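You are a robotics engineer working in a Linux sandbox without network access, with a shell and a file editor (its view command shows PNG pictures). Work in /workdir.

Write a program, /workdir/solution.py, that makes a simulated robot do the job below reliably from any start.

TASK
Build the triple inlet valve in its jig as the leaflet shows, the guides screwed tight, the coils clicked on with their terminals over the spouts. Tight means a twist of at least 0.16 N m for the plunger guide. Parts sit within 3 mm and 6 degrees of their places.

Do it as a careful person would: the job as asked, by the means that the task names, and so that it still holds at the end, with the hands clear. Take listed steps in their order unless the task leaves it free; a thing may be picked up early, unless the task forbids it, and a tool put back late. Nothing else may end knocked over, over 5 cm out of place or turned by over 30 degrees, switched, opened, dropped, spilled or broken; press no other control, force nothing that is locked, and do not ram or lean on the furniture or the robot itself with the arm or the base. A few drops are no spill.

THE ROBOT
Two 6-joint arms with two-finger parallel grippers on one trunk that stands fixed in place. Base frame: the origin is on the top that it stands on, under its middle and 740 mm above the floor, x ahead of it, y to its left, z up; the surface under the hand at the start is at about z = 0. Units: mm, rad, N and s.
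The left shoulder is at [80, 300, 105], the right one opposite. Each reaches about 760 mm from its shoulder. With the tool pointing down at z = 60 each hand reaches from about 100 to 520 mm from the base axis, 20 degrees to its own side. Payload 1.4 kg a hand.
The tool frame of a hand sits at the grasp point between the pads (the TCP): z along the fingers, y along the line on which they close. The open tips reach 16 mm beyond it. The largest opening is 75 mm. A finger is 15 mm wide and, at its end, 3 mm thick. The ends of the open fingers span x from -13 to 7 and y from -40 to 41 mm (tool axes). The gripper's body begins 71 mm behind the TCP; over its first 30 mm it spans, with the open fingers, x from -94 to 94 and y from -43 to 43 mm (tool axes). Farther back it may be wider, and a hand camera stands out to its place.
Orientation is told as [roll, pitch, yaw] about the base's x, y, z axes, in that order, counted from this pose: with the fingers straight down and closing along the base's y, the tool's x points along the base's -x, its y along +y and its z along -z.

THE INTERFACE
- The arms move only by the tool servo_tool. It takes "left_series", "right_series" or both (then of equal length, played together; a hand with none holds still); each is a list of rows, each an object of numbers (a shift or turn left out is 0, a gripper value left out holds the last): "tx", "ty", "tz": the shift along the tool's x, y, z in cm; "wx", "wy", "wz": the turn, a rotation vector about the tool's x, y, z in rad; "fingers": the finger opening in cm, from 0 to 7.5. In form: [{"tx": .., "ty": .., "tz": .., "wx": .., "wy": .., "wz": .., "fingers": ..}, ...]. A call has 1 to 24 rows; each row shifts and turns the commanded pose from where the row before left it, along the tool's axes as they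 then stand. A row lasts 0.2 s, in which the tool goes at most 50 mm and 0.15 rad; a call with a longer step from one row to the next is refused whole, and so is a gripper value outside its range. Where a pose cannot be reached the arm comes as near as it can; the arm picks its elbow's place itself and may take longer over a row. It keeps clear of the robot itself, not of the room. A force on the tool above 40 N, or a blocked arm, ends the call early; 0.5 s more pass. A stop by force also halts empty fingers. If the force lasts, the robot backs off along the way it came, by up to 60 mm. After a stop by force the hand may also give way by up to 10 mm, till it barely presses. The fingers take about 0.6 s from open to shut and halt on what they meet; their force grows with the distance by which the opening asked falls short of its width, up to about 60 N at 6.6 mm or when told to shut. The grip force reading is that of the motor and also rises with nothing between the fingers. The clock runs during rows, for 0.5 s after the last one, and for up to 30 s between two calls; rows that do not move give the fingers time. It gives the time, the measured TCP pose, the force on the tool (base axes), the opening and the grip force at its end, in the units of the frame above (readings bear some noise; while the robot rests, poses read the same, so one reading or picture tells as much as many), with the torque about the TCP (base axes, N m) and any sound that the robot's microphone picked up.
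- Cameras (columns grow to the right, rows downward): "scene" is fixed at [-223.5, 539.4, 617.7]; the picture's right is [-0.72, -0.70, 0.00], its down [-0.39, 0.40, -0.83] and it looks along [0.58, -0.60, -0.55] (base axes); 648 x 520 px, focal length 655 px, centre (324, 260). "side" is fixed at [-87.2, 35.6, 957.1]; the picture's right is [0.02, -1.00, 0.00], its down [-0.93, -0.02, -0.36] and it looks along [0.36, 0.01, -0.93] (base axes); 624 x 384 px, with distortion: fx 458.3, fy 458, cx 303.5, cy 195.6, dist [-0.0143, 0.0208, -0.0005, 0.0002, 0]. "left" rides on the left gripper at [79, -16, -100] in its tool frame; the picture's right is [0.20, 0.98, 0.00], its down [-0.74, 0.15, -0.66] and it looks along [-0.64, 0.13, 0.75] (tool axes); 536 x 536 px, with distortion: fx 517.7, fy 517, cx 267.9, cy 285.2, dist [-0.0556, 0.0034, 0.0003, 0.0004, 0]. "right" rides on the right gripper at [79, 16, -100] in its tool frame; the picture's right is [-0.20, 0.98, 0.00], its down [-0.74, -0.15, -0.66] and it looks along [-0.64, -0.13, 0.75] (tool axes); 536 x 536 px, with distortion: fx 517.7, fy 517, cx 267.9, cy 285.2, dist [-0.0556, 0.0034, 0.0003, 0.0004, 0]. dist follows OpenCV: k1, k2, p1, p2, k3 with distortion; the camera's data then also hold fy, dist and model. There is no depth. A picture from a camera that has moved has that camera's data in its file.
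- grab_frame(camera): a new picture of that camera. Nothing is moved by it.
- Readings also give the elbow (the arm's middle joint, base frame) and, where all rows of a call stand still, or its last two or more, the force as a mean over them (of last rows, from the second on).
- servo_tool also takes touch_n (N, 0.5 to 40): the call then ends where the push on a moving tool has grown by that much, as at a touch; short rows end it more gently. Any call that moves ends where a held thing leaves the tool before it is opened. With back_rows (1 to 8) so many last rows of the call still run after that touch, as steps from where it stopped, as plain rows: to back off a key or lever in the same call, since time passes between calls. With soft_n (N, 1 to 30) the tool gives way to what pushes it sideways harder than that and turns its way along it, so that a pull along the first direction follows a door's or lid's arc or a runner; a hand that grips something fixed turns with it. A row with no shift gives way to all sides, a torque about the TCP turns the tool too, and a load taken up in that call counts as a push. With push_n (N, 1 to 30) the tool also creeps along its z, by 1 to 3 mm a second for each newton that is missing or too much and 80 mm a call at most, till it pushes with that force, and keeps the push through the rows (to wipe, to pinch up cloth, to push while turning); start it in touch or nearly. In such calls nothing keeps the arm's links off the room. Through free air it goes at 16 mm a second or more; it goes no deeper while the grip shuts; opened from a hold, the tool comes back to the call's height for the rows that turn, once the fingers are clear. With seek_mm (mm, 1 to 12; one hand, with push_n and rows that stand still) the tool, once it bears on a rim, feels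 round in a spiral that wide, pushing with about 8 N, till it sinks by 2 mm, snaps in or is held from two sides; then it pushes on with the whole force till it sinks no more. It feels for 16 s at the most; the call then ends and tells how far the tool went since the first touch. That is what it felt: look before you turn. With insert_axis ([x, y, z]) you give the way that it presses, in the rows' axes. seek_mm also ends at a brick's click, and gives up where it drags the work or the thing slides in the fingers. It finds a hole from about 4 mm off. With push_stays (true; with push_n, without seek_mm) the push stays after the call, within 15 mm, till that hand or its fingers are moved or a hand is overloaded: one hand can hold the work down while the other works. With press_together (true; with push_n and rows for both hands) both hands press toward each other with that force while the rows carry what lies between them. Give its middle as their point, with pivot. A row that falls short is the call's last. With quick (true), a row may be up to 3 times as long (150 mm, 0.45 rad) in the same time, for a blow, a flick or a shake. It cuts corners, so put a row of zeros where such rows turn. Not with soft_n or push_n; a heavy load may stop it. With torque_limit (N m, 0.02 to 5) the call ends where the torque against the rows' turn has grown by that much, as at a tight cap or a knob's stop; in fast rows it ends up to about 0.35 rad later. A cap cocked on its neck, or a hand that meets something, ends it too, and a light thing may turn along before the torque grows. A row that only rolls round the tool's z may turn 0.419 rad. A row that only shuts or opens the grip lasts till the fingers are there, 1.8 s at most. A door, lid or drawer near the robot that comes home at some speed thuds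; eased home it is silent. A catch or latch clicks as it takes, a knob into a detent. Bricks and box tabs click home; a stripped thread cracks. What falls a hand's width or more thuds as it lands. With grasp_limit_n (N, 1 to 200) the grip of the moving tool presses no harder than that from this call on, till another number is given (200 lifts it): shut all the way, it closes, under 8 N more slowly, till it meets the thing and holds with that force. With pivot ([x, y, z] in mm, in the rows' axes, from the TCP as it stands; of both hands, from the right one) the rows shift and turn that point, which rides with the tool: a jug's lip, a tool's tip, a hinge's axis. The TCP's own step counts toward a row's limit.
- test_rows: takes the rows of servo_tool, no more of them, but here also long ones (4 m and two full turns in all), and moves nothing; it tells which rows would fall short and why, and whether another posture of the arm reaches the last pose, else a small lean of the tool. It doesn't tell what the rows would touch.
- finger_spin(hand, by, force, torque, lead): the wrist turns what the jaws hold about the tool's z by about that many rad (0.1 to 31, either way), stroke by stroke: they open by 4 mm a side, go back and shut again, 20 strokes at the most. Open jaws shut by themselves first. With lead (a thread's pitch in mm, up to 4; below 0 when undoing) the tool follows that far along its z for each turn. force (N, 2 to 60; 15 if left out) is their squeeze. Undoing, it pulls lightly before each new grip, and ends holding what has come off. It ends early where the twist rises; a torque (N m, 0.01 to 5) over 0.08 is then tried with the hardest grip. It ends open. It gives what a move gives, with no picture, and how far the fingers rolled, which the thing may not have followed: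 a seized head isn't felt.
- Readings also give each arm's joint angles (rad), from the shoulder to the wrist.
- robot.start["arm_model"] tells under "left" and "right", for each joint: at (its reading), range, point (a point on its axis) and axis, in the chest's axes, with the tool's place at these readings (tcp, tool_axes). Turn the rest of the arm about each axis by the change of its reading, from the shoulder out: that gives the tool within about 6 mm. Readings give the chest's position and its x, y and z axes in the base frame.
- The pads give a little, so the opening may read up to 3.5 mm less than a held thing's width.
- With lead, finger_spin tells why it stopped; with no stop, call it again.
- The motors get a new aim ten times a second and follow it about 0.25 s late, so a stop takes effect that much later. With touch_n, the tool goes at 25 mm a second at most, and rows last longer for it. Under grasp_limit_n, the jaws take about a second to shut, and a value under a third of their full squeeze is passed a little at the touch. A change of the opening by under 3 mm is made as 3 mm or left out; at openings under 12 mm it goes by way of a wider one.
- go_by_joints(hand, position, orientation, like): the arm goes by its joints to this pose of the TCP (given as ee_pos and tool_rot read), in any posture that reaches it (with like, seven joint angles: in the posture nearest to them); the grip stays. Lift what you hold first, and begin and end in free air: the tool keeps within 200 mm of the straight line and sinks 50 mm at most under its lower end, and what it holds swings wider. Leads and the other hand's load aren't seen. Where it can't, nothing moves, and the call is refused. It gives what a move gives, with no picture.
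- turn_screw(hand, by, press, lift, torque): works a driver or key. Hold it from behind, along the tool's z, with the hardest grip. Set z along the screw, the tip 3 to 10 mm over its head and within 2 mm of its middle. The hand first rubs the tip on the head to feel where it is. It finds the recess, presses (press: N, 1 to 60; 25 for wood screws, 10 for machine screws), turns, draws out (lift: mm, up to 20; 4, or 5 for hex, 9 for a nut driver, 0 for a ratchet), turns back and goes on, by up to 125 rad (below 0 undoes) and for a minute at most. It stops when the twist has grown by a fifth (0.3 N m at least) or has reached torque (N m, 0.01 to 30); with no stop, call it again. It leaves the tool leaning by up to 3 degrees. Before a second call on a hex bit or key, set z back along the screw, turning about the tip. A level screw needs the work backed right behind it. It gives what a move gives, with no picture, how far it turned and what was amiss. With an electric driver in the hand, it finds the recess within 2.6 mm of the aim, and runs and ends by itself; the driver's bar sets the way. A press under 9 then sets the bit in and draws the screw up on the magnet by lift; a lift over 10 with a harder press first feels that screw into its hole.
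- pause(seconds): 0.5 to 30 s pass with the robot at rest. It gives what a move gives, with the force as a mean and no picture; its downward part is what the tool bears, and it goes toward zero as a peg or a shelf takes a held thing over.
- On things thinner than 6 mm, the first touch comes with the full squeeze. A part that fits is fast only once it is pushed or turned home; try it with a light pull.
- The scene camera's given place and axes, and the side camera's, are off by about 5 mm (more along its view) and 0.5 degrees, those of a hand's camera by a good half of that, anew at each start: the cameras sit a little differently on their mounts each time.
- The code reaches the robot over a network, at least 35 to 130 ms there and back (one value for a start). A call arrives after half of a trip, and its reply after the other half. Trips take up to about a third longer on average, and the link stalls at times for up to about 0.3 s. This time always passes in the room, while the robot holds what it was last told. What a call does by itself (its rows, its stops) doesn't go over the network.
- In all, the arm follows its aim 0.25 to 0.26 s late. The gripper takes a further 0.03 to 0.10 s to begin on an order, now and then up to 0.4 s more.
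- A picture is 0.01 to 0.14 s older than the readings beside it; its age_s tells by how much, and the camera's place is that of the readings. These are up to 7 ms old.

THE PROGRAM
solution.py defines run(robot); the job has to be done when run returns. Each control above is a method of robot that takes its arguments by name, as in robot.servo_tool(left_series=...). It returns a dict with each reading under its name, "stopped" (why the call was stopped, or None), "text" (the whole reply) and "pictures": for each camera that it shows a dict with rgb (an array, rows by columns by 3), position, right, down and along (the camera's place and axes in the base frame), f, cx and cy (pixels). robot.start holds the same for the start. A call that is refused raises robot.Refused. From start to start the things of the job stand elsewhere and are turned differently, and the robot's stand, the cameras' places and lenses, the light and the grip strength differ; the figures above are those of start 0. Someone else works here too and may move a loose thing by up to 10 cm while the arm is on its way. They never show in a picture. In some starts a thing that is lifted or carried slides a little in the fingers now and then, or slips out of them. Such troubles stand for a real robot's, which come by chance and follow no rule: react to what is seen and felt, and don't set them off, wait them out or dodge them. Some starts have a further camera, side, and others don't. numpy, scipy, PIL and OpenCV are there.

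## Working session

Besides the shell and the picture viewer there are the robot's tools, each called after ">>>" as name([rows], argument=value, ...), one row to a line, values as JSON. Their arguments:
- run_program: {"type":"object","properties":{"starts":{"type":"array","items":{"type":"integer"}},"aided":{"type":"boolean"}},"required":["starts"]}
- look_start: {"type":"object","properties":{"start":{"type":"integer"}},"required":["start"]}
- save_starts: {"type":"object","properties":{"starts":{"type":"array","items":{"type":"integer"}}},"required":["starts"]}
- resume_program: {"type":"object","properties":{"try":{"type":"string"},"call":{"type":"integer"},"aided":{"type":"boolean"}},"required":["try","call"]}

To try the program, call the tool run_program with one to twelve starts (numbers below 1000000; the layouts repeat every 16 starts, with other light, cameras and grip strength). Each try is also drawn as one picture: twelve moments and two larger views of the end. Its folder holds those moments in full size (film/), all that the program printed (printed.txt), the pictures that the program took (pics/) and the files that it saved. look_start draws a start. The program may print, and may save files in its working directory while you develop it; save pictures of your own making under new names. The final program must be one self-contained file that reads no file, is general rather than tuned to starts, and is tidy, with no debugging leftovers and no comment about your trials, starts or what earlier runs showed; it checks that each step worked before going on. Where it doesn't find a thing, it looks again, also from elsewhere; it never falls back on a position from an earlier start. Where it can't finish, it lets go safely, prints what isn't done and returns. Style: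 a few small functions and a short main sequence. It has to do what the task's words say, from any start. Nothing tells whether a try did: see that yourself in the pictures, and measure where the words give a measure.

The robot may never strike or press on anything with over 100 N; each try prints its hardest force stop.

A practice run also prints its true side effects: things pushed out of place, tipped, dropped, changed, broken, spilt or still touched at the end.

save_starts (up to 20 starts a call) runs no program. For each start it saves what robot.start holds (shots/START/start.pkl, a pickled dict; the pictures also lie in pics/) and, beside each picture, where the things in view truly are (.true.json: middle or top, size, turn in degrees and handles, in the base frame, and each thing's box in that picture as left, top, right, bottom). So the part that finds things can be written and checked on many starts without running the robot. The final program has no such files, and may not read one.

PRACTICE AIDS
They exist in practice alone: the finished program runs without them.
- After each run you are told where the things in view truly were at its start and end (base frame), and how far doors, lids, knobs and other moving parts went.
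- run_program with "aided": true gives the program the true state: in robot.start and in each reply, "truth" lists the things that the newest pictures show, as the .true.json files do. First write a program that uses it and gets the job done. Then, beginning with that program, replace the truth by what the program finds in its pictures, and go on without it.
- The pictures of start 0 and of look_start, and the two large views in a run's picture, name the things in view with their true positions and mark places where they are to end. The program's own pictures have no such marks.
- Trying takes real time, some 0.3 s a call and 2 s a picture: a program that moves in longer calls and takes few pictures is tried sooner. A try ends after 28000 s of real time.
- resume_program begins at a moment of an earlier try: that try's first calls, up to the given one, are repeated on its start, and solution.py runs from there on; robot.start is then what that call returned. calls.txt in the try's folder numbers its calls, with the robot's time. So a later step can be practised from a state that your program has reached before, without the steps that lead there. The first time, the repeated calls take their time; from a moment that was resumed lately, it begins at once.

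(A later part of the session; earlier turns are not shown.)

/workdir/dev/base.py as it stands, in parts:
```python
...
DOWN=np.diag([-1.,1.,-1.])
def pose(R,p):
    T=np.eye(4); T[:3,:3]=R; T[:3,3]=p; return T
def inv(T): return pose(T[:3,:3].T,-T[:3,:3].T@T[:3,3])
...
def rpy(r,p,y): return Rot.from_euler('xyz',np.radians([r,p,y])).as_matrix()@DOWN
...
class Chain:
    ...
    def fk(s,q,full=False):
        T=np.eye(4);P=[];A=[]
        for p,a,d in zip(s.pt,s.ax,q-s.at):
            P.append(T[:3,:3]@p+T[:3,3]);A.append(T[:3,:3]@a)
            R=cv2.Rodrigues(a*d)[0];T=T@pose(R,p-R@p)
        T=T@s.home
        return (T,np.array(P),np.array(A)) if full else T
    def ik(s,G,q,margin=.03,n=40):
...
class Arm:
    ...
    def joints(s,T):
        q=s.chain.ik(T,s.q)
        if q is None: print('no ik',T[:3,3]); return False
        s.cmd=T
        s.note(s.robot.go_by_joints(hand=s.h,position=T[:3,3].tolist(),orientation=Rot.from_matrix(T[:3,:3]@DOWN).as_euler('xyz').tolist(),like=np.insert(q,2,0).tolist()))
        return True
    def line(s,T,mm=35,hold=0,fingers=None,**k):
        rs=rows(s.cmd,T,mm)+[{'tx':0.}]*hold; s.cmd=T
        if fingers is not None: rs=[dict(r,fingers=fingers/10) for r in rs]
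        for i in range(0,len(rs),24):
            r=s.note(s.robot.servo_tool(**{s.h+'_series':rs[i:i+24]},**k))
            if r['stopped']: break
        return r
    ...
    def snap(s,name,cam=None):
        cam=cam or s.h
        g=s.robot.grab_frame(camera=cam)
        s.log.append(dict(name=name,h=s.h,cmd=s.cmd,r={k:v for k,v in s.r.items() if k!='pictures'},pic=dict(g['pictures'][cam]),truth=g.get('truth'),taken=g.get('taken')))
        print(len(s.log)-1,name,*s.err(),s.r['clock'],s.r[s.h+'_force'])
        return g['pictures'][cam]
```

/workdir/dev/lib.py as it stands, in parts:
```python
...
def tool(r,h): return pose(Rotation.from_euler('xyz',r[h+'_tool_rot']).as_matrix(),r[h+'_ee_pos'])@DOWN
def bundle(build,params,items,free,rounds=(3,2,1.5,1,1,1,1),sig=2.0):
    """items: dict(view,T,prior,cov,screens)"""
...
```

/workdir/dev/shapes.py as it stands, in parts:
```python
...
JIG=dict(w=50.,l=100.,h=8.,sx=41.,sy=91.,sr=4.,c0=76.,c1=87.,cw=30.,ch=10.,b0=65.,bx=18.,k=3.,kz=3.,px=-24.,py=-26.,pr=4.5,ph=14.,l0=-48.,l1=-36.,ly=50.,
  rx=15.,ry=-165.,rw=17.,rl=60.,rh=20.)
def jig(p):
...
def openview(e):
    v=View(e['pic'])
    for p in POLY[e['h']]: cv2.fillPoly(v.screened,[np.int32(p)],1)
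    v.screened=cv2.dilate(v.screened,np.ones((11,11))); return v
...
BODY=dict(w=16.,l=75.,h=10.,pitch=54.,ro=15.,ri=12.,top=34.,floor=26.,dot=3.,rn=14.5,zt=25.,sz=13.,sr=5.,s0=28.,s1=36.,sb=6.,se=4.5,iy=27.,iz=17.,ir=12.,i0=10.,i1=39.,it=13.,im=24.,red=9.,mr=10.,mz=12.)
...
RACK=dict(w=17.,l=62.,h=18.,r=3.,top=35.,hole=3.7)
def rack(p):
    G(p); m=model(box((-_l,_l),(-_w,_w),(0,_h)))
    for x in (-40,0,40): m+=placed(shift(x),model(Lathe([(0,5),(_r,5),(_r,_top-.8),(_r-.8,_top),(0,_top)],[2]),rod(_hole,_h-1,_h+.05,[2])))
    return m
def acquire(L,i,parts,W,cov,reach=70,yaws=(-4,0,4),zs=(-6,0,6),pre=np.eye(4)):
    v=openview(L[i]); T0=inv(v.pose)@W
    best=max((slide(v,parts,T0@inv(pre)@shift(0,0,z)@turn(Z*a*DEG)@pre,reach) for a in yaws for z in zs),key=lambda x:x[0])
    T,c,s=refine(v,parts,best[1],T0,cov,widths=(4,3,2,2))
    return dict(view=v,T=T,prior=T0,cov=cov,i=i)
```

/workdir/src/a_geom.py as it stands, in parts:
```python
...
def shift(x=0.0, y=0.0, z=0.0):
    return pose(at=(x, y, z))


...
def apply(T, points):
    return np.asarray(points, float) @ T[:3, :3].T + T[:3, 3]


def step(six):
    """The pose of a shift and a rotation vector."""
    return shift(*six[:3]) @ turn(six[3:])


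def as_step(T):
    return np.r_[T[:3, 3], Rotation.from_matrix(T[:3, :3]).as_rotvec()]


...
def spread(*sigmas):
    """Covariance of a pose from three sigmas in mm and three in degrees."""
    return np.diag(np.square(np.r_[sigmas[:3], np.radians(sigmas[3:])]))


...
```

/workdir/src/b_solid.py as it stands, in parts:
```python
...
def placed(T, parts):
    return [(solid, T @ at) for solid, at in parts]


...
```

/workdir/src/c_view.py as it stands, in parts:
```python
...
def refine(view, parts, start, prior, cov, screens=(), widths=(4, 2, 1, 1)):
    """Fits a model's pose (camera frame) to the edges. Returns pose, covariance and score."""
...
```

View /workdir/dev/m.png

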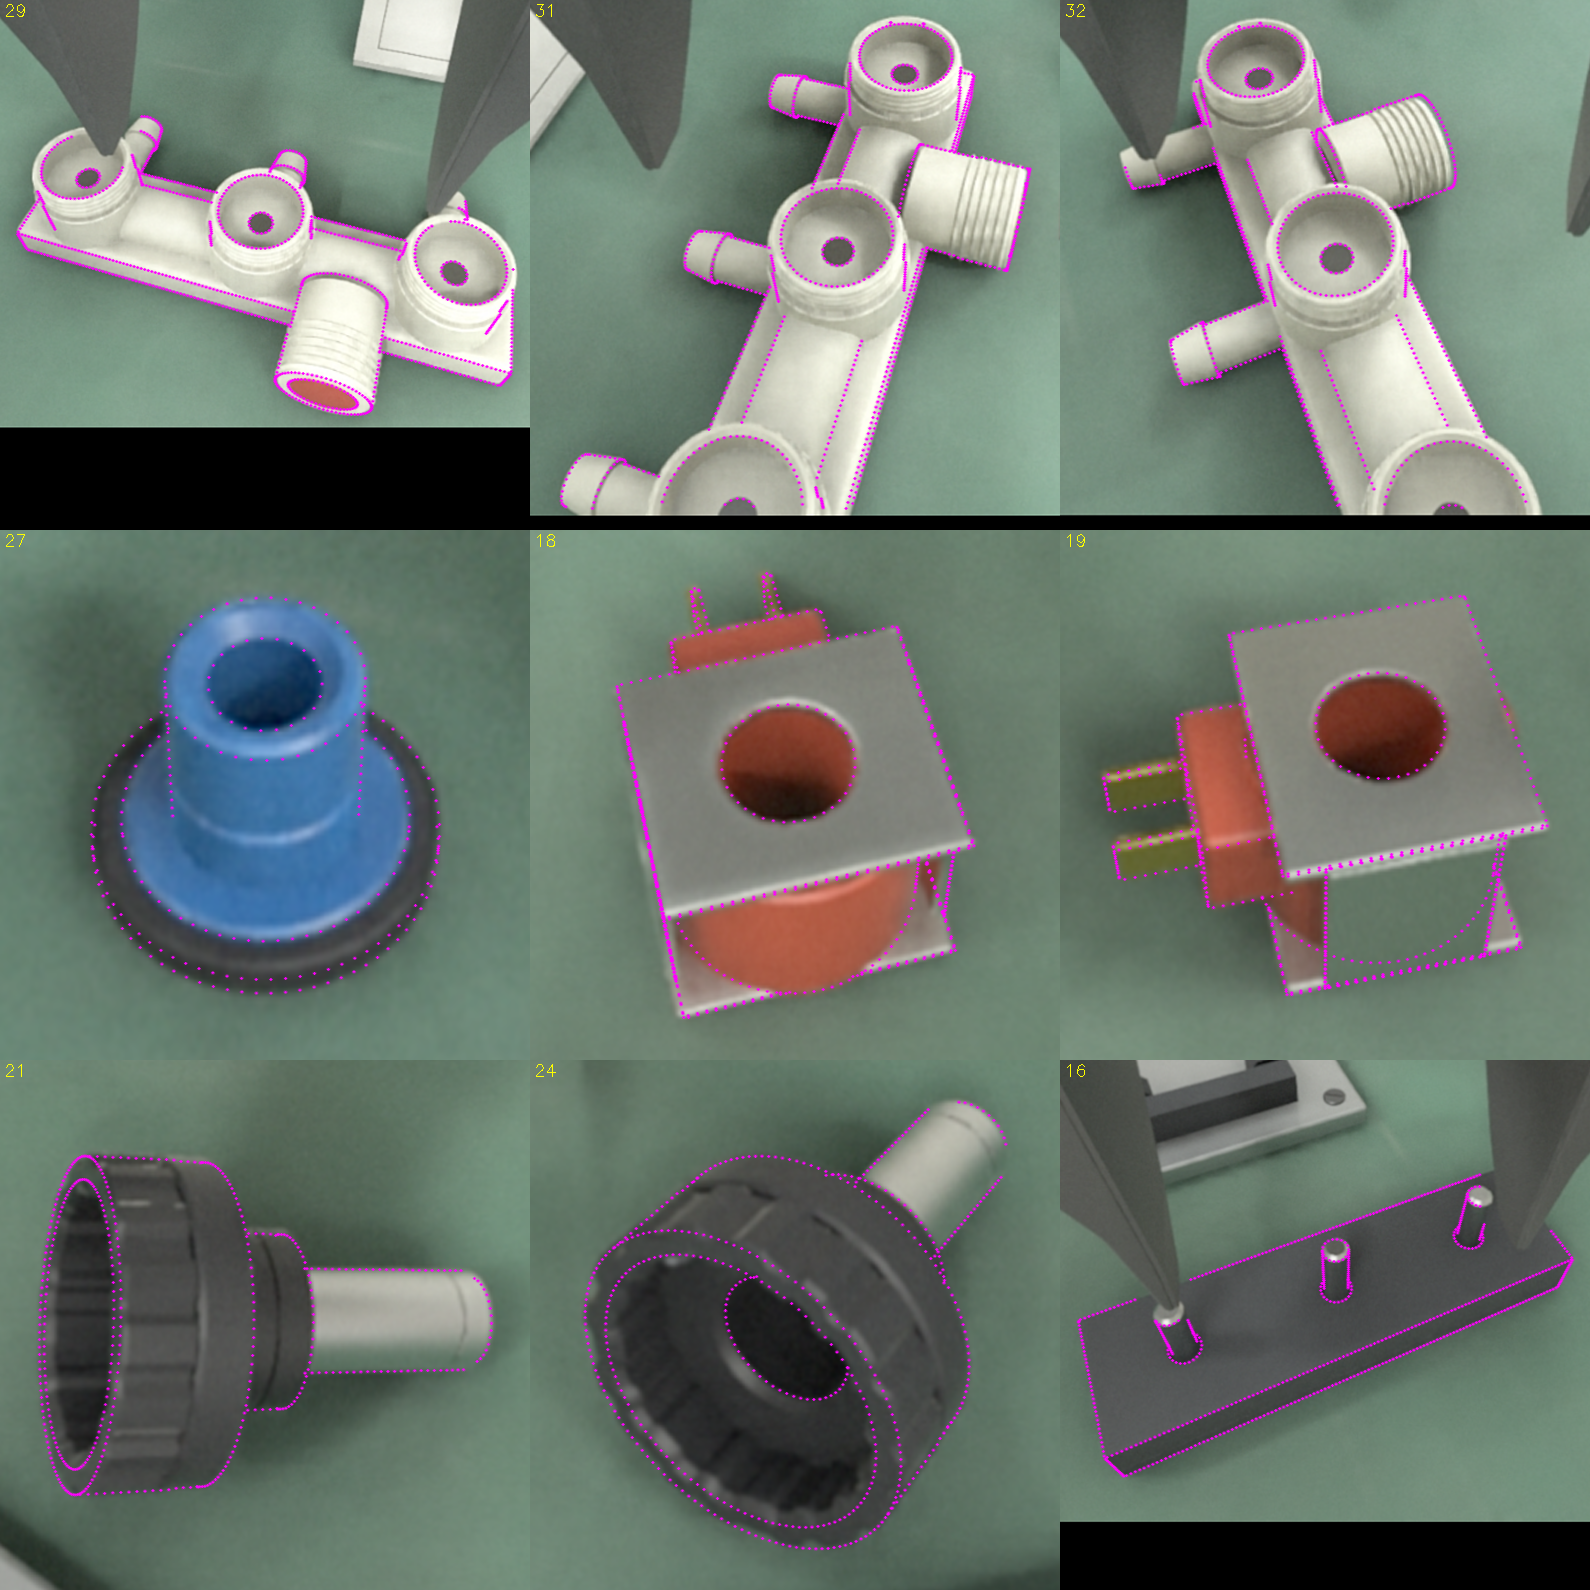

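```bash
cd /workdir; cat > dev/steps.py <<'E'
from shapes import *
L=pickle.load(open('runs/004_start0/log.pkl','rb'))
p=pickle.load(open('dev/jigp.pkl','rb')); p={k:v*91/p['sy'] for k,v in p.items()}; print({k:round(v,2) for k,v in p.items()})
parts=jig(p); W=shift(250,-50,0); cov=spread(15,15,10,4,4,4)
it=acquire(L,37,parts,W,cov); T=it['T']; Cp=it['view'].pose
for i in range(37,79,1):
    v=openview(L[i]); T=inv(v.pose)@Cp@T; Cp=v.pose
    T,c,s=refine(v,parts,T,T,cov,widths=(2,1,1))
    e=L[i];Tr=tool(e['r'],e['h']); Tt=W@inv(T)@inv(v.pose)@Tr
    if i%2: print(i,e['name'],Tt[:3,3]-Tr[:3,3],as_step(Tt@inv(Tr))[3:]/DEG)
print(np.sqrt(np.diag(c)))
sys.path.insert(0,'dev'); import base
s=pickle.load(open('shots/0/start.pkl','rb')); ch={h:base.Chain(s,h) for h in('left','right')}
for i in list(range(0,12))+list(range(37,79,3)):
    e=L[i];q=np.array(e['r'][e['h']+'_joint angles'])[[0,1,3,4,5,6]]; c=ch[e['h']]
    print(i,e['name'],(c.ik(e['cmd'],q)-c.ik(tool(e['r'],e['h']),q))*1000)
E
python3 dev/steps.py
```

```text
{'w': np.float64(49.54), 'l': np.float64(99.33), 'h': np.float64(7.16), 'sx': np.float64(41.1), 'sy': np.float64(91.0), 'sr': np.float64(4.06), 'c0': np.float64(75.84), 'c1': np.float64(87.73), 'cw': np.float64(28.73), 'ch': np.float64(11.91), 'b0': np.float64(66.85), 'bx': np.float64(16.82), 'k': np.float64(2.43), 'kz': np.float64(2.7), 'px': np.float64(-23.94), 'py': np.float64(-27.62), 'pr': np.float64(4.92), 'ph': np.float64(11.58), 'l0': np.float64(-47.97), 'l1': np.float64(-35.99), 'ly': np.float64(50.06), 'rx': np.float64(14.86), 'ry': np.float64(-163.47), 'rw': np.float64(16.84), 'rl': np.float64(59.44), 'rh': np.float64(19.81)}
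37 jig [-9.4  -2.1  -2.57] [-0.53 -2.03  2.85]
39 step[1, 0, 0] [-10.17  -2.75  -2.63] [-0.51 -2.03  2.7 ]
41 step[1, 0, 0] [-10.36  -2.77  -2.63] [-0.59 -2.    2.68]
43 step[-1, 0, 0] [-10.38  -2.63  -2.53] [-0.53 -2.03  2.69]
45 step[-1, 0, 0] [-10.05  -2.25  -2.57] [-0.56 -2.    2.73]
47 step[-1, 0, 0] [-9.48 -2.04 -2.65] [-0.54 -1.99  2.78]
49 step[-1, 0, 0] [-9.36 -2.44 -2.8 ] [-0.51 -1.97  2.74]
51 step[0, 1, 0] [-9.38 -2.18 -2.95] [-0.42 -1.98  2.7 ]
53 step[0, 1, 0] [-9.86 -2.29 -2.93] [-0.44 -2.01  2.67]
55 step[0, 1, 0] [-10.85  -3.32  -2.88] [-0.4  -1.99  2.52]
57 step[0, -1, 0] [-10.12  -2.74  -3.19] [-0.43 -2.    2.6 ]
59 step[0, -1, 0] [-9.75 -2.31 -2.73] [-0.41 -1.99  2.67]
61 step[0, -1, 0] [-9.4  -2.57 -2.74] [-0.58 -1.97  2.76]
63 step[0, -1, 0] [-9.24 -2.22 -2.4 ] [-0.62 -1.99  2.78]
65 step[0, 0, 1] [-9.49 -2.4  -2.16] [-0.66 -2.01  2.78]
67 step[0, 0, 1] [-9.72 -2.41 -2.51] [-0.64 -2.01  2.78]
69 step[0, 0, 1] [-9.29 -2.32 -2.47] [-0.62 -1.99  2.79]
71 step[0, 0, -1] [-9.39 -2.33 -2.56] [-0.62 -2.    2.79]
73 step[0, 0, -1] [-9.44 -2.24 -2.49] [-0.57 -1.97  2.78]
75 step[0, 0, -1] [-9.4  -2.3  -2.31] [-0.57 -2.03  2.78]
77 step[0, 0, -1] [-9.48 -2.19 -2.49] [-0.55 -1.96  2.74]
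[0.15 0.17 0.36 0.   0.   0.  ]
0 jig [  2.37 -13.17  11.89  -4.91   3.19   6.39]
1 jig [ 1.06  8.19  7.49 -6.37  7.83  4.99]
2 jig [  6.28  12.   -14.4    2.6    8.99  -5.11]
3 jig [  5.07 -14.79   7.18  -2.45   4.82  -8.7 ]
4 jig [  6.11 -15.51  13.73 -11.18   5.53  -8.72]
5 jig [ -4.55  14.91 -15.49   5.99   4.39   5.61]
6 jig [ -2.97  10.64 -11.74   6.1    1.94   7.62]
7 jig [ -5.11 -16.54   8.47  -2.76   2.65   8.94]
8 jig [-4.22 -9.82  7.1  -4.52  0.5   2.92]
9 jig [  3.83  11.71 -13.88   4.97   0.16 -10.16]
10 jig [  3.62  10.28   6.36  -2.51   0.83 -10.34]
11 jig [  5.38  14.63 -15.95  -2.26   0.69   7.39]
37 jig [ 3.83 -8.93  1.08  0.71  1.36 -7.09]
40 step[1, 0, 0] [  0.93  -0.46 -12.8    6.07   1.38  -9.99]
43 step[-1, 0, 0] [-1.11  0.9  -6.76  4.04  0.9  -8.04]
46 step[-1, 0, 0] [ 1.77 -5.64  5.36 -1.49  0.89 -3.15]
49 step[-1, 0, 0] [  3.31 -11.64  10.17  -5.64   1.28   3.39]
52 step[0, 1, 0] [  2.36 -21.96  14.02 -10.33   1.24   2.41]
55 step[0, 1, 0] [  1.6  -17.23   2.85  -4.82  -0.51  -0.41]
58 step[0, -1, 0] [ -0.91  -7.07 -13.36   1.17  -0.46  -0.92]
61 step[0, -1, 0] [ 2.27  7.   -9.23  4.87  0.91  4.33]
64 step[0, -1, 0] [  3.95  17.99 -17.3    9.51   0.52   5.98]
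67 step[0, 0, 1] [  3.26  15.25 -15.83   9.89   0.94   5.29]
70 step[0, 0, 1] [  2.74  15.32 -20.02  14.88   0.5    4.77]
73 step[0, 0, -1] [ 2.47 10.94 -0.85  0.18  0.5   4.51]
76 step[0, 0, -1] [ 2.07  8.9   6.39 -9.46  0.47  4.13]
```

```bash
cd /workdir; cat dev/base.py > solution.py; cat >> solution.py <<'E'
JIGS={0:(250,-50),4:(300,-200),9:(300,0),14:(300,200),5:(300,50)}
def run(robot):
    log=[]
    R=Arm(robot,'right',log);L=Arm(robot,'left',log)
    pl=[t['centre'] for t in robot.start['truth'] if t['name']=='plunger']
    J=np.mean(pl,0)[:2]+[-15,165]; print(J)
    rng=np.random.default_rng(int(J[1])%1000)
    for A,sg in ((R,-1),(L,1)):
        A.joints(pose(rpy(0,0,0),[300,sg*330,140]))
        for w in (75,55,35,15,0,75):
            A.line(A.cmd,hold=3,fingers=w); A.snap('finger')
        A.joints(pose(rpy(0,-20,sg*50),[230,sg*500,150]))
    for A,sg in ((R,-1),(L,1)):
        n=0
        for k in range(600):
            p=np.r_[J+rng.uniform(-1,1,2)*[50,110],rng.uniform(75,150)]
            az=np.degrees(np.arctan2(p[1]-sg*300,p[0]-60))
            T=pose(Rot.from_euler('z',az,degrees=True).as_matrix()@Rot.from_euler('xy',rng.uniform(-1,1,2)*[40,25]+[0,-15],degrees=True).as_matrix()@Rot.from_euler('z',rng.uniform(-100,100),degrees=True).as_matrix()@DOWN,p)
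            cam=T@np.array([79,0,-100,1.]); al=T[:3,:3]@np.array([-.64,0,.75]); 
            if al[2]>-.5: continue
            hit=cam[:3]-al*cam[2]/al[2]
            hit2=cam[:3]-(al+.25*T[:3,2]+.2*T[:3,0])*cam[2]/(al+.25*T[:3,2]+.2*T[:3,0])[2]
            if np.linalg.norm((hit2[:2]-J)*[1,.6])>60: continue
            if A.chain.ik(T,A.chain.at) is None: continue
            if A.joints(T): A.snap('jig'); n+=1
            if n>=16: break
        A.joints(pose(rpy(0,-20,0),[330,sg*300,170]))
        A.joints(pose(rpy(0,-20,sg*50),[230,sg*500,150]))
    pickle.dump(log,open('log.pkl','wb'))
E
```

```text
(no output)
```

>>> run_program(starts=[9,5,4], aided=true)

```text
start 9: the program ran to its end; ended at 75 s after 96 calls; force stops 0; side effects: none; picture: runs/005_start9/film.png
truly, at the start (base frame, mm): valve body middle [456.0, 186.0, 17.0], turned -20.0 degrees; diaphragm middle [199.0, 27.0, 10.0], turned -116.0 degrees; plunger middle [275.0, -165.0, 20.0], turned -90.0 degrees; diaphragm middle [383.0, -58.0, 10.0], turned 122.0 degrees; plunger middle [315.0, -165.0, 20.0], turned -90.0 degrees; diaphragm middle [418.0, 9.0, 10.0], turned -103.0 degrees; plunger middle [355.0, -165.0, 20.0], turned -90.0 degrees; plunger guide middle [262.0, -380.0, 14.0], turned -96.0 degrees; coil middle [76.0, -64.0, 12.0], turned -6.0 degrees; plunger guide middle [439.0, -102.0, 14.0], turned -127.0 degrees; coil middle [179.0, -197.0, 12.0], turned 88.0 degrees; plunger guide middle [377.0, -281.0, 14.0], turned 129.0 degrees; coil middle [465.0, -164.0, 12.0], turned 1.0 degrees; leaflet middle [646.0, -111.0, 133.0], turned -97.0 degrees
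truly, at the end (base frame, mm): valve body middle [456.0, 186.0, 17.0], turned -20.0 degrees; diaphragm middle [199.0, 27.0, 10.0], turned -116.0 degrees; plunger middle [275.0, -165.0, 20.0], turned -90.0 degrees; diaphragm middle [383.0, -58.0, 10.0], turned 122.0 degrees; plunger middle [315.0, -165.0, 20.0], turned -90.0 degrees; diaphragm middle [418.0, 9.0, 10.0], turned -103.0 degrees; plunger middle [355.0, -165.0, 20.0], turned -90.0 degrees; plunger guide middle [262.0, -380.0, 14.0], turned -96.0 degrees; coil middle [76.0, -64.0, 12.0], turned -6.0 degrees; plunger guide middle [439.0, -102.0, 14.0], turned -127.0 degrees; coil middle [179.0, -197.0, 12.0], turned 88.0 degrees; plunger guide middle [377.0, -281.0, 14.0], turned 129.0 degrees; coil middle [465.0, -164.0, 12.0], turned 1.0 degrees
. ] 9.0 [2.5, -0.1, 1.1]
5 finger [-0.1  0.5 -0.5] [-0.   0.3  0.1] 10.9 [-0.9, 1.1, -1.4]
6 finger [ 3.  -1.6  1. ] [-0.2 -0.6  0.1] 14.6 [1.6, -1.5, 0.9]
7 finger [ 2.9 -1.6  0.9] [-0.2 -0.5  0.1] 16.3 [0.8, 0.2, 1.1]
8 finger [ 2.8 -1.6  0.9] [-0.2 -0.5  0.1] 18.0 [1.9, -0.5, -0.2]
9 finger [ 2.7 -1.6  0.9] [-0.2 -0.5  0.1] 19.6 [1.7, -1.5, 1.1]
10 finger [ 2.7 -1.5  0.8] [-0.2 -0.5  0.1] 21.3 [1.2, -0.3, 1.9]
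11 finger [ 2.8 -1.6  0.6] [-0.2 -0.5  0.1] 23.2 [1.3, -0.4, 1.0]
12 jig [-0.6  0.4 -0.3] [ 1.2  0.2 -0.6] 26.6 [-1.2, -3.9, -0.6]
13 jig [ 2.1 -0.1 -2.9] [-0.4 -0.1  0.5] 27.8 [-1.6, -0.5, -1.2]
14 jig [ 2.2  0.8 -1. ] [-0.5 -0.1  0.3] 29.0 [3.0, 1.0, 1.9]
15 jig [-1.9  0.8  2.6] [0.9 0.1 0.1] 30.7 [-0.6, 2.1, 0.4]
16 jig [ 1.5  0.8 -3.9] [-0.4  0.4  0.6] 32.3 [4.4, 2.7, 1.6]
17 jig [ 2.2 -0.4 -0.1] [-0.2  0.1 -0.7] 33.5 [3.3, 1.7, 2.1]
18 jig [-3.  -3.5  0.1] [ 0.   0.6 -0.4] 35.0 [0.2, 0.3, 0.9]
19 jig [1.2 0.1 3.6] [-0.  -0.5  0.2] 36.5 [0.7, 0.8, 1.3]
20 jig [ 2.2  1.2 -2.7] [-0.3 -0.7  0.4] 37.5 [5.3, 2.1, 1.6]
21 jig [-2.7  0.9  3.5] [ 0.8 -0.2  0.8] 38.7 [-6.1, -2.5, -1.0]
22 jig [-0.1  1.4 -4.5] [-0.2  0.6 -0.3] 40.2 [-1.1, -1.0, -0.4]
23 jig [ 0.7  0.8 -2.8] [-0.6  0.   0.3] 41.4 [5.3, 3.9, 2.5]
24 jig [-0.8 -1.2  0.7] [ 0.4  0.2 -0.3] 43.0 [-0.3, -0.2, 1.2]
25 jig [ 2.4  0.5 -1.9] [-0.4 -0.5  0.5] 44.5 [1.4, 0.8, 0.4]
26 jig [-1.4 -2.1  1.4] [ 0.6 -0.1  0. ] 45.6 [-5.3, -4.9, -3.1]
27 jig [-1.5 -3.2  1.9] [-0.4  0.1 -0.4] 47.0 [-1.8, -2.7, 0.3]
28 jig [-1.4  1.5 -0.6] [-0.6  0.6  0.3] 51.9 [-0.6, 6.6, -2.0]
29 jig [-0.4  0.4 -5.5] [ 1.  -0.1 -0.5] 53.2 [1.2, -1.4, -0.7]
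30 jig [ 1.7 -0.5 -0.5] [ 0.5 -0.3 -0.4] 54.5 [3.3, -2.3, 0.6]
31 jig [-1.1  0.3  2.6] [-0.8  0.1  0.5] 56.0 [-3.6, 7.0, -2.4]
32 jig [ 2.7  0.1 -3.3] [ 0.7 -0.  -0.2] 57.2 [6.6, -4.3, 2.0]
33 jig [-3.1 -1.9  1.4] [-1.4  0.   0.1] 58.5 [-1.6, 5.9, -1.8]
34 jig [ 0.4 -1.  -1.2] [ 0.6 -0.1  0.2] 59.8 [2.4, -2.6, 2.0]
35 jig [-0.1  3.   2.4] [-0.4  0.3  0.7] 61.0 [-2.7, 6.4, -2.4]
36 jig [ 0.5  0.3 -3.2] [ 0.7  0.2 -0.4] 62.5 [4.7, -3.2, 1.3]
37 jig [ 1.2  2.5 -6.4] [1.1 0.3 0.6] 64.2 [1.1, -0.3, -1.8]
38 jig [-0.1  1.3  2.2] [-0.6  0.2 -0.1] 65.9 [-3.8, 7.8, -3.9]
39 jig [ 1.8 -0.8 -0.4] [ 0.5 -0.3 -0.5] 67.1 [4.3, -2.2, 2.0]
40 jig [-0.5  0.1  3.6] [ 0.4 -0.5 -0.2] 68.2 [1.7, -1.0, 1.8]
41 jig [ 1.  -1.  -2.1] [ 0.5 -0.3 -0.7] 69.4 [3.7, -1.9, 0.8]
42 jig [-2.   5.6 -8.9] [1.6 1.5 0.5] 70.9 [0.8, -4.4, -0.5]
43 jig [-3.3  0.   0.7] [-0.5  0.2 -0.8] 72.3 [-3.5, 4.6, -2.4]

start 5: the program ran to its end; ended at 76 s after 96 calls; force stops 0; side effects: none; picture: runs/005_start5/film.png
truly, at the start (base frame, mm): valve body middle [423.0, 234.0, 17.0], turned -145.0 degrees; diaphragm middle [140.0, 196.0, 10.0], turned 114.0 degrees; plunger middle [275.0, -115.0, 20.0], turned -90.0 degrees; diaphragm middle [266.0, 225.0, 10.0], turned 45.0 degrees; plunger middle [315.0, -115.0, 20.0], turned -90.0 degrees; diaphragm middle [368.0, 396.0, 10.0], turned -127.0 degrees; plunger middle [355.0, -115.0, 20.0], turned -90.0 degrees; plunger guide middle [345.0, -216.0, 14.0], turned -11.0 degrees; coil middle [130.0, 65.0, 12.0], turned -154.0 degrees; plunger guide middle [191.0, 41.0, 14.0], turned 87.0 degrees; coil middle [410.0, 30.0, 12.0], turned -83.0 degrees; plunger guide middle [460.0, -105.0, 14.0], turned -85.0 degrees; coil middle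 [132.0, -88.0, 12.0], turned 79.0 degrees; leaflet middle [632.0, 80.0, 133.0], turned -92.0 degrees
truly, at the end (base frame, mm): valve body middle [423.0, 234.0, 17.0], turned -145.0 degrees; diaphragm middle [140.0, 196.0, 10.0], turned 114.0 degrees; plunger middle [275.0, -115.0, 20.0], turned -90.0 degrees; diaphragm middle [266.0, 225.0, 10.0], turned 45.0 degrees; plunger middle [315.0, -115.0, 20.0], turned -90.0 degrees; diaphragm middle [368.0, 396.0, 10.0], turned -127.0 degrees; plunger middle [355.0, -115.0, 20.0], turned -90.0 degrees; plunger guide middle [345.0, -216.0, 14.0], turned -11.0 degrees; coil middle [130.0, 65.0, 12.0], turned -154.0 degrees; plunger guide middle [191.0, 41.0, 14.0], turned 87.0 degrees; coil middle [410.0, 30.0, 12.0], turned -83.0 degrees; plunger guide middle [460.0, -105.0, 14.0], turned -85.0 degrees; coil middle [132.0, -88.0, 12.0], turned 79.0 degrees
[1.4, 0.8, 1.5]
5 finger [-0.1  0.7  0.8] [ 0.   0.2 -0.2] 10.9 [-0.4, 0.1, 0.2]
6 finger [ 5.1 -1.7  1.4] [-0.3 -0.9  0.1] 14.7 [2.5, -1.6, 1.6]
7 finger [ 3.6 -1.5  0. ] [-0.2 -0.5  0.1] 16.3 [2.3, -0.7, 1.8]
8 finger [ 2.9 -1.2  0.3] [-0.2 -0.3  0.1] 18.0 [1.3, -0.9, 0.5]
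9 finger [ 2.7 -1.2  0.1] [-0.2 -0.3 -0. ] 19.6 [2.0, -0.5, -0.1]
10 finger [ 2.7 -1.1  0.1] [-0.1 -0.3  0.1] 21.3 [1.1, -0.3, 1.1]
11 finger [ 2.6 -1.4  0.1] [-0.1 -0.3 -0. ] 23.4 [1.0, 1.4, 1.4]
12 jig [-1.1 -0.2  2.4] [0.7 0.3 0.2] 26.8 [-3.6, -5.8, -2.7]
13 jig [-2.4  1.7  1.1] [ 0.6 -0.2 -0.1] 28.3 [-0.5, -0.7, -0.1]
14 jig [ 1.   0.4 -2.5] [-0.6 -0.1  0.2] 29.6 [6.6, 2.3, 1.3]
15 jig [-1.5 -2.9  1.8] [-0.6 -0.1 -0.4] 30.7 [-7.5, -5.3, -1.7]
16 jig [ 2.4  1.3 -3.6] [ 0.3 -0.1  0.3] 31.8 [6.6, 1.5, 1.3]
17 jig [-2.9  0.  -6.9] [-0.7  0.9  0.6] 32.9 [-2.1, -1.1, -1.9]
18 jig [-0.5  2.6 -0.9] [-0.1  0.5 -0.1] 34.2 [1.7, 4.5, 1.2]
19 jig [-1.6 -1.2  1.1] [ 0.7  0.3 -0.5] 35.5 [-3.2, -6.4, -1.9]
20 jig [ 0.5  1.4 -0.3] [-0.6  0.2 -0.4] 37.0 [0.5, 3.1, 1.3]
21 jig [-1.4 -0.4  1.7] [ 0.2 -1.   0.4] 38.8 [-0.8, -1.3, -0.4]
22 jig [ 0.4  0.5 -1.9] [-0.1  0.7 -0.5] 40.5 [1.1, 2.4, 0.2]
23 jig [-0.6 -2.  -0.2] [ 0.6  0.2 -0.1] 41.8 [-1.9, -4.9, -2.7]
24 jig [ 2.2 -1.6  3.1] [ 0.3 -0.5 -0.6] 43.1 [-4.5, -7.1, -2.3]
25 jig [ 0.4 -1.   1.9] [-0.  -1.3  0.3] 44.9 [-2.8, -2.2, -1.4]
26 jig [ 0.3  1.2 -0.9] [-0.1  0.8 -0.5] 46.5 [2.1, 3.8, 2.5]
27 jig [-0.5 -0.8  1.5] [ 0.3 -0.6  0.3] 47.9 [-4.7, -3.7, -1.3]
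28 jig [ 0.5 -3.8  2.9] [-1.3  0.3 -0.5] 52.8 [1.8, 2.2, 0.8]
29 jig [-4.   5.7 -0.9] [1.3 0.5 0. ] 54.0 [-2.9, 3.6, -2.7]
30 jig [-2.3  0.9  1.8] [ 0.4 -0.3 -0.6] 55.7 [-3.9, 2.1, -2.3]
31 jig [ 0.4 -1.4  0.6] [-0.1  0.4  0.1] 57.4 [1.6, -0.7, 1.0]
32 jig [-3.3  0.4 -1.1] [-0.   0.3 -0.6] 58.9 [-2.1, 4.3, -2.6]
33 jig [ 0.3  0.2 -1.8] [ 0.6  0.2 -0.5] 60.0 [5.3, -1.9, 1.6]
34 jig [-0.7  1.1 -0.7] [-0.4  0.4  0.2] 61.2 [-2.7, 5.6, -2.2]
35 jig [ 3.8 -1.8 -0.9] [ 0.3 -0.6 -0.3] 62.4 [1.6, -2.0, 0.9]
36 jig [ 0.4 -0.2 -1.3] [ 0.9  0.4 -0.2] 64.0 [3.5, -2.3, 1.4]
37 jig [-0.9  0.5 -0.4] [-0.7 -0.3  0.7] 65.0 [-2.5, 2.5, -1.2]
38 jig [ 0.1 -4.  -0.2] [-0.   0.2 -0.8] 66.2 [2.7, -2.8, 0.2]
39 jig [-0.6  1.5  2.8] [-0.4  0.2 -0.1] 67.8 [-4.5, 6.7, -2.9]
40 jig [ 0.5 -1.5 -1.7] [-0.   0.8 -0.2] 69.2 [3.0, -4.1, 1.0]
41 jig [-1.4  1.4 -1.2] [ 0.3 -0.4 -0.3] 70.5 [-1.2, 0.3, 0.0]
42 jig [ 2.5 -1.3  2.1] [-0.4 -0.2 -0.4] 71.6 [2.6, -0.3, 1.8]
43 jig [0.8 4.5 0.6] [ 0.4 -0.5  0.5] 73.0 [-4.7, 4.4, -2.1]

start 4: the program ran to its end; ended at 72 s after 96 calls; force stops 0; side effects: none; picture: runs/005_start4/film.png
truly, at the start (base frame, mm): valve body middle [197.0, -95.0, 17.0], turned -167.0 degrees; diaphragm middle [82.0, -109.0, 10.0], turned -164.0 degrees; plunger middle [275.0, -365.0, 20.0], turned -90.0 degrees; diaphragm middle [310.0, 134.0, 10.0], turned 68.0 degrees; plunger middle [315.0, -365.0, 20.0], turned -90.0 degrees; diaphragm middle [413.0, -216.0, 10.0], turned -114.0 degrees; plunger middle [355.0, -365.0, 20.0], turned -90.0 degrees; plunger guide middle [447.0, -366.0, 14.0], turned 171.0 degrees; coil middle [279.0, -478.0, 12.0], turned 12.0 degrees; plunger guide middle [230.0, -205.0, 14.0], turned -48.0 degrees; coil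 middle [159.0, -319.0, 12.0], turned -66.0 degrees; plunger guide middle [45.0, -463.0, 14.0], turned -61.0 degrees; coil middle [396.0, -425.0, 12.0], turned -111.0 degrees; leaflet middle [612.0, -110.0, 133.0], turned -97.0 degrees
truly, at the end (base frame, mm): valve body middle [197.0, -95.0, 17.0], turned -167.0 degrees; diaphragm middle [82.0, -109.0, 10.0], turned -164.0 degrees; plunger middle [275.0, -365.0, 20.0], turned -90.0 degrees; diaphragm middle [310.0, 134.0, 10.0], turned 68.0 degrees; plunger middle [315.0, -365.0, 20.0], turned -90.0 degrees; diaphragm middle [413.0, -216.0, 10.0], turned -114.0 degrees; plunger middle [355.0, -365.0, 20.0], turned -90.0 degrees; plunger guide middle [447.0, -366.0, 14.0], turned 171.0 degrees; coil middle [279.0, -478.0, 12.0], turned 12.0 degrees; plunger guide middle [230.0, -205.0, 14.0], turned -48.0 degrees; coil middle [159.0, -319.0, 12.0], turned -66.0 degrees; plunger guide middle [45.0, -463.0, 14.0], turned -61.0 degrees; coil middle [396.0, -425.0, 12.0], turned -111.0 degrees
 [-0.1  0.2  0.3] 14.5 [1.9, 0.4, 1.0]
7 finger [ 0.5 -1.5  0.7] [-0.1  0.1 -0.1] 16.2 [1.4, -0.8, 2.1]
8 finger [ 0.3 -1.3  0.4] [-0.2  0.2  0. ] 17.8 [1.0, -1.3, 0.9]
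9 finger [ 0.2 -1.3  0.4] [-0.2  0.2  0. ] 19.5 [-1.6, -1.1, -0.3]
10 finger [ 0.4 -1.1  0.4] [-0.2  0.1  0. ] 21.1 [1.2, -0.9, 1.4]
11 finger [ 0.5 -1.1  0.3] [-0.2  0.1  0. ] 23.1 [1.0, -0.3, 0.2]
12 jig [ 2.8 -1.7  3.2] [-0.3 -1.1  0. ] 25.9 [2.3, -2.0, 2.0]
13 jig [-2.   1.8 -3.9] [0.4 0.7 0. ] 27.1 [1.8, 2.1, 0.2]
14 jig [0.7 1.  2.3] [ 1.2 -0.2 -0.4] 28.6 [-1.9, -0.8, 1.6]
15 jig [-1.3 -1.4 -0.9] [-0.3  0.   0.3] 29.6 [-4.3, -2.5, -2.8]
16 jig [0.5 1.5 0.7] [ 0.4  0.1 -0.3] 30.6 [2.0, 1.0, 2.4]
17 jig [ 0.6 -0.5 -0.1] [-0.8 -0.7  0.5] 32.2 [-0.8, 1.2, 0.1]
18 jig [ 0.5  0.4 -1.6] [ 0.3  0.1 -0.5] 33.2 [-3.4, 1.1, -2.5]
19 jig [2.3 0.8 2.3] [ 0.5 -0.2  0.1] 34.5 [3.5, 0.6, 2.4]
20 jig [-3.  -0.4 -1.2] [ 0.3  0.2 -0. ] 35.7 [-2.8, -1.9, -1.9]
21 jig [1.3 2.5 0.8] [ 1.2 -0.7 -0.5] 37.5 [-0.2, -1.0, 1.2]
no ik [ 278.5797381  -194.66652315  113.06177984]
22 jig [-4.5 -0.5 -5.4] [-0.7  1.2  0.4] 38.9 [3.4, 0.4, 0.6]
23 jig [ 1.7  1.5 -0.1] [ 0.3  0.2 -0.4] 40.2 [4.0, 1.9, 2.9]
24 jig [ 3.2 -0.8 -0.1] [-0.4 -0.5  0.5] 41.7 [5.3, -1.0, 1.1]
25 jig [-0.9 -0.1 -1.7] [-0.4  0.1  0.1] 43.4 [1.0, 0.5, 1.0]
26 jig [1.7 1.  0.5] [0.2 0.3 0.3] 44.5 [3.8, 1.3, 1.9]
27 jig [-1.6 -0.1 -2.1] [-0.4 -0.4  0.4] 45.9 [-5.2, 2.5, -1.8]
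28 jig [-1.7  3.   0.3] [-0.2  0.5  0.4] 50.4 [-2.9, 8.0, -2.4]
29 jig [2.7 2.5 4.4] [-0.5 -0.6  0.6] 51.7 [-2.7, 8.4, -4.4]
30 jig [ 1.3 -1.5 -3.7] [ 0.7 -0.1 -0.2] 52.9 [4.5, -6.4, 2.0]
31 jig [1.5 1.1 3.9] [-0.5  0.1 -0.1] 54.8 [-0.9, 2.7, 1.0]
32 jig [ 0.4 -0.4 -5.7] [0.8 0.5 0.4] 56.0 [-1.4, 0.9, -1.5]
33 jig [0.3 0.1 4. ] [-0.6  0.4  0.4] 57.1 [-7.1, 10.3, -2.4]
34 jig [  0.2   0.5 -14. ] [1.8 0.6 0.4] 58.1 [-1.3, 1.7, -2.3]
35 jig [ 1.3 -0.1 -6.7] [ 0.6  0.8 -0.6] 59.3 [4.7, -4.7, 1.4]
no ik [ 333.23255509 -130.2710017   127.65718921]
no ik [ 288.64267045 -121.42064512   78.8749091 ]
36 jig [3.5 2.4 3.4] [-0.  -1.   0.6] 60.5 [-6.4, 5.0, -2.5]
37 jig [ 0.8 -0.9  7.2] [-0.6 -0.1  0.5] 61.4 [-2.3, 3.7, 0.1]
38 jig [-2.3  2.9  0.2] [ 0.4  0.5 -0.5] 62.4 [-2.4, 5.0, -2.3]
39 jig [-1.1 -1.7  4.1] [-0.5 -0.6  0.1] 63.5 [-1.0, 2.5, -1.1]
40 jig [ 1.3 -0.4 -2.9] [0.1 0.6 0.6] 64.7 [0.5, -0.4, 0.1]
41 jig [ 0.5 -0.1 -6.4] [0.7 0.8 0.4] 66.4 [0.1, -2.7, 0.7]
42 jig [0.  0.5 3.8] [-0.4 -0.8 -0.4] 68.1 [-2.9, 5.3, -1.3]
43 jig [-0.2 -0.3 -4.6] [ 0.6  0.6 -0.2] 69.1 [4.5, -7.9, 2.9]
```

```bash
cd /workdir; ls runs; grep -h '!!' runs/00[5-7]*/printed.txt
```

```text
002_start1
003_start0
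004_start0
005_start4
005_start5
005_start9
```

```bash
cd /workdir; cat >> dev/shapes.py <<'E'
JIG.update(w=49.55,l=99.4,h=8,sx=41,sy=91,sr=4.05,c0=75.8,c1=87.8,cw=28.8,ch=12,b0=66.8,bx=16.8,k=2.5,kz=2.6,px=-24,py=-27.5,pr=4.95,ph=11.6,l0=-48,l1=-36,ly=50)
RACK.update(w=17.8,l=62.3,h=16,r=3,hole=4)
BODY.update(w=15.9,h=10.3,pitch=55,ro=14.4,ri=11.8,floor=27,dot=3.45,rn=14.8,sz=7.5,sr=5.45,s0=30.8,s1=38.4,sb=6.15,se=4.9,iy=27.5,iz=15,ir=12.3,i0=9.2,i1=36.4,it=12.6,red=9,mr=9,mz=13.3)
E
cat > dev/cal1.py <<'E'
from shapes import *
out={}
allit=[]
for st,J in ((9,(300,0)),(5,(300,50)),(4,(300,-200))):
    L=pickle.load(open(f'runs/005_start{st}/log.pkl','rb')); W=shift(*J,0)
    parts=jig(JIG)
    for i,e in enumerate(L):
        if e['name']!='jig': continue
        it=acquire(L,i,parts,W,spread(15,15,10,4,4,4),reach=80,yaws=(-6,-3,0,3,6),zs=(-8,0,8))
        T,c,s=refine(it['view'],parts,it['T'],it['prior'],it['cov'],widths=(2,1,1))
        out.setdefault((st,e['h']),[]).append(dict(i=i,T=T,c=c,s=s,cam=it['view'].pose,tool=tool(e['r'],e['h']),q=np.array(e['r'][e['h']+'_joint angles'])[[0,1,3,4,5,6]],W=W,cmd=e['cmd']))
        it['T']=T
        if s>.7 and len(allit)<200 and i%2: allit.append(it)
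pickle.dump(out,open('dev/cal.pkl','wb'))
for k,v in out.items(): print(k,[round(float(x['s']),2) for x in v])
def both(p): return jig(p)+placed(shift(p['ox'],p['oy']),rack({k:p['R'+k] for k in RACK}))
P={**JIG,**{'R'+k:v for k,v in RACK.items()},'ox':15.,'oy':-165.}
bundle(both,P,allit,[k for k in P if k not in('sy','rx','ry','rw','rl','rh','Rtop')],rounds=(2,1.5,1,1,1))
E
time python3 dev/cal1.py
cat > dev/cal2.py <<'E'
from shapes import *
import base
from scipy.optimize import least_squares
D=pickle.load(open('dev/cal.pkl','rb'))
for (st,h),v in D.items():
    s=pickle.load(open(f'shots/{st}/start.pkl','rb')); ch=base.Chain(s,h); v=[x for x in v if x['s']>.68]
    def grav(q):
        T,P,A=ch.fk(q,True); 
        masses=[(1.3,(P[1]+P[2])/2,2),(1.0,(P[2]+P[3])/2,3),(.45,P[4],4),(.4,P[5],5),(.7,apply(T,[-44,0,-90]),6)]
        return np.array([sum(m*9.81e-3*np.cross(c-P[j],-Z)@A[j] for m,c,n in masses if j<n) for j in range(6)])
    for x in v: x['g']=grav(x['q']); x['F']=ch.fk(x['q']); x['lag']=ch.ik(x['cmd'],x['q'],margin=0)-x['q']
    def res(p,mode,raw=False):
        r=[]
        for x in v:
            q=x['q']+p[:6]*DEG+(p[6:12]*x['g']*DEG if 'g' in mode else 0)+(p[24:30]*np.tanh(x['lag']/.002)*DEG if 'l' in mode else 0)
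            Tt=(step(p[18:24]*[1,1,1,DEG,DEG,DEG]) if 'b' in mode else np.eye(4))@ch.fk(q)@inv(x['F'])@x['tool']@step(p[12:18]*[1,1,1,DEG,DEG,DEG])
            Tm=x['W']@inv(x['T'])@inv(x['cam'])@x['tool']
            r.append(np.r_[Tm[:3,3]-Tt[:3,3],as_step(Tm@inv(Tt))[3:]/DEG])
        r=np.array(r)
        if raw: return r
        return np.r_[(r/[.5,.5,.5,.12,.12,.12]).ravel(),p/np.r_[[3]*6,[1]*6,[3]*3,[2]*3,[5]*3,[2]*3,[.5]*6]]
    print(st,h,len(v),'raw',np.sqrt((res(np.zeros(30),'',True)**2).mean(0)))
    for mode in ('','g','gb','gbl'):
        p=least_squares(res,np.zeros(30),args=(mode,),loss='soft_l1').x
        print('  ',mode,'rms',res(p,mode,True).std(0),*(() if mode not in('gbl',) else ('\n      off',p[:6],'g',p[6:12],'\n      tool',p[12:18],'base',p[18:24],'lag',p[24:])))
E
python3 dev/cal2.py
```

```text
(9, 'right') [0.79, 0.8, 0.79, 0.83, 0.87, 0.8, 0.87, 0.87, 0.71, 0.85, 0.83, 0.84, 0.9, 0.66, 0.89, 0.88]
(9, 'left') [0.8, 0.72, 0.75, 0.92, 0.83, 0.79, 0.85, 0.9, 0.82, 0.89, 0.86, 0.89, 0.83, 0.8, 0.82, 0.56]
(5, 'right') [0.48, 0.79, 0.83, 0.85, 0.85, 0.75, 0.75, 0.79, 0.8, 0.84, 0.79, 0.69, 0.86, 0.81, 0.82, 0.81]
(5, 'left') [0.69, 0.83, 0.86, 0.8, 0.73, 0.72, 0.71, 0.69, 0.73, 0.82, 0.81, 0.85, 0.67, 0.68, 0.7, 0.79]
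(4, 'right') [0.84, 0.7, 0.88, 0.78, 0.86, 0.86, 0.8, 0.78, 0.84, 0.91, 0.9, 0.73, 0.92, 0.72, 0.81, 0.87]
(4, 'left') [0.88, 0.84, 0.69, 0.75, 0.71, 0.73, 0.8, 0.76, 0.84, 0.74, 0.7, 0.79, 0.67, 0.84, 0.77, 0.76]
score 0.764 w=49.59(0.04) l=99.41(0.05) h=7.31(0.09) sx=41.01(0.05) sr=4.08(0.03) c0=75.82(0.04) c1=87.74(0.05) cw=28.76(0.03) ch=12.08(0.04) b0=66.80(0.04) bx=16.83(0.03) k=2.41(0.03) kz=2.67(0.06) px=-23.93(0.04) py=-27.54(0.05) pr=4.92(0.03) ph=11.84(0.12) l0=-48.09(0.04) l1=-35.88(0.04) ly=50.07(0.06) Rw=17.82(0.05) Rl=62.47(0.11) Rh=15.17(0.07) Rr=1.87(0.07) Rhole=4.93(0.11) ox=14.92(0.09) oy=-164.86(0.13)
9 right 15 raw [8.05 2.29 3.65 1.04 0.64 0.79]
    rms [0.62 1.24 2.42 0.42 0.4  0.14]
   g rms [0.57 1.15 1.24 0.38 0.37 0.13]
   gb rms [0.68 0.82 0.63 0.23 0.31 0.16]
   gbl rms [0.39 0.41 0.58 0.19 0.26 0.13] 
      off [ 0.13  0.14  0.53 -0.01 -1.31  0.85] g [ 0.    0.08 -0.12  0.4   0.21 -0.  ] 
      tool [-0.1   2.9  -3.47 -0.39 -0.49 -0.33] base [-0.76  1.12 -7.09  0.33 -1.34 -0.5 ] lag [-0.19  0.03 -0.    0.   -0.16 -0.07]
9 left 15 raw [10.13  6.12  1.49  1.08  1.9   1.84]
    rms [1.26 1.75 2.34 0.56 0.51 0.17]
   g rms [1.22 1.52 1.07 0.69 0.42 0.18]
   gb rms [0.88 0.72 0.55 0.19 0.21 0.2 ]
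   gbl rms [0.74 0.4  0.66 0.17 0.18 0.1 ] 
      off [ 1.77  0.91 -1.07 -1.94  0.84  1.92] g [-0.   -0.02  0.18  0.29  0.14 -0.  ] 
      tool [-2.91 -2.58 -1.45  0.11  0.    0.08] base [-3.08 -1.64 -1.67 -0.14 -0.93  1.79] lag [-0.18  0.02 -0.06 -0.05 -0.11 -0.1 ]
5 right 15 raw [1.25 7.59 6.8  3.7  1.33 2.16]
    rms [1.47 0.77 1.67 0.43 0.34 0.31]
   g rms [1.16 1.12 1.16 0.42 0.17 0.35]
   gb rms [0.62 0.87 0.47 0.21 0.19 0.2 ]
   gbl rms [0.43 0.51 0.5  0.15 0.16 0.13] 
      off [-0.87  3.05 -1.32  2.2   1.64  1.85] g [-0.    0.03  0.21  0.02  0.57 -0.  ] 
      tool [-0.61  0.13 -1.17  0.12  0.2   0.83] base [ 2.28 -0.52 -1.5   1.31 -2.9   1.5 ] lag [-0.18 -0.11 -0.09 -0.14 -0.11 -0.09]
5 left 14 raw [12.56  8.27  6.07  3.91  2.56  0.62]
    rms [1.72 2.87 4.58 0.73 0.49 0.21]
   g rms [1.61 3.01 1.59 1.02 0.31 0.26]
   gb rms [0.91 0.62 0.52 0.11 0.12 0.16]
   gbl rms [0.62 0.5  0.37 0.11 0.13 0.09] 
      off [ 2.64 -0.97  1.7  -4.7  -1.32  0.13] g [-0.    0.06 -0.2   0.43  0.28 -0.  ] 
      tool [ 3.64  0.4  -2.99 -0.34  0.01 -0.05] base [-4.68 -2.96  1.2   0.08  0.04  3.26] lag [-0.13 -0.09 -0.13 -0.08 -0.13 -0.1 ]
4 right 16 raw [5.01 5.39 4.98 1.82 3.49 0.45]
    rms [2.72 2.33 1.8  0.28 0.3  0.2 ]
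   g rms [2.37 2.42 1.08 0.3  0.41 0.18]
   gb rms [0.41 0.45 0.25 0.18 0.15 0.17]
   gbl rms [0.39 0.5  0.26 0.16 0.13 0.1 ] 
      off [ 2.53 -0.47 -0.66 -2.51  1.47 -0.11] g [0.   0.08 0.07 0.29 0.49 0.  ] 
      tool [-1.97 -0.16  2.43  0.12 -0.51  0.1 ] base [-3.93  2.63 -3.82  0.1  -0.51 -2.12] lag [-0.14  0.    0.01  0.   -0.1  -0.05]
4 left 15 raw [ 1.38  3.86 13.62  2.43  1.07  0.51]
    rms [0.97 0.65 1.37 0.36 0.21 0.21]
   g rms [0.97 0.67 1.33 0.33 0.18 0.21]
   gb rms [1.   0.58 0.54 0.25 0.18 0.16]
   gbl rms [0.59 0.42 0.37 0.24 0.18 0.12] 
      off [-0.16  1.26  0.47  0.29  0.53 -0.58] g [-0.    0.02 -0.05  0.58  0.53  0.  ] 
      tool [-1.89  0.86  5.34 -0.29 -0.48  0.05] base [ 0.83  1.82 -0.69  0.02 -1.34 -0.31] lag [-0.14 -0.06 -0.03  0.   -0.14 -0.05]
real	1m0.405s
user	0m56.822s
sys	0m3.727s
```

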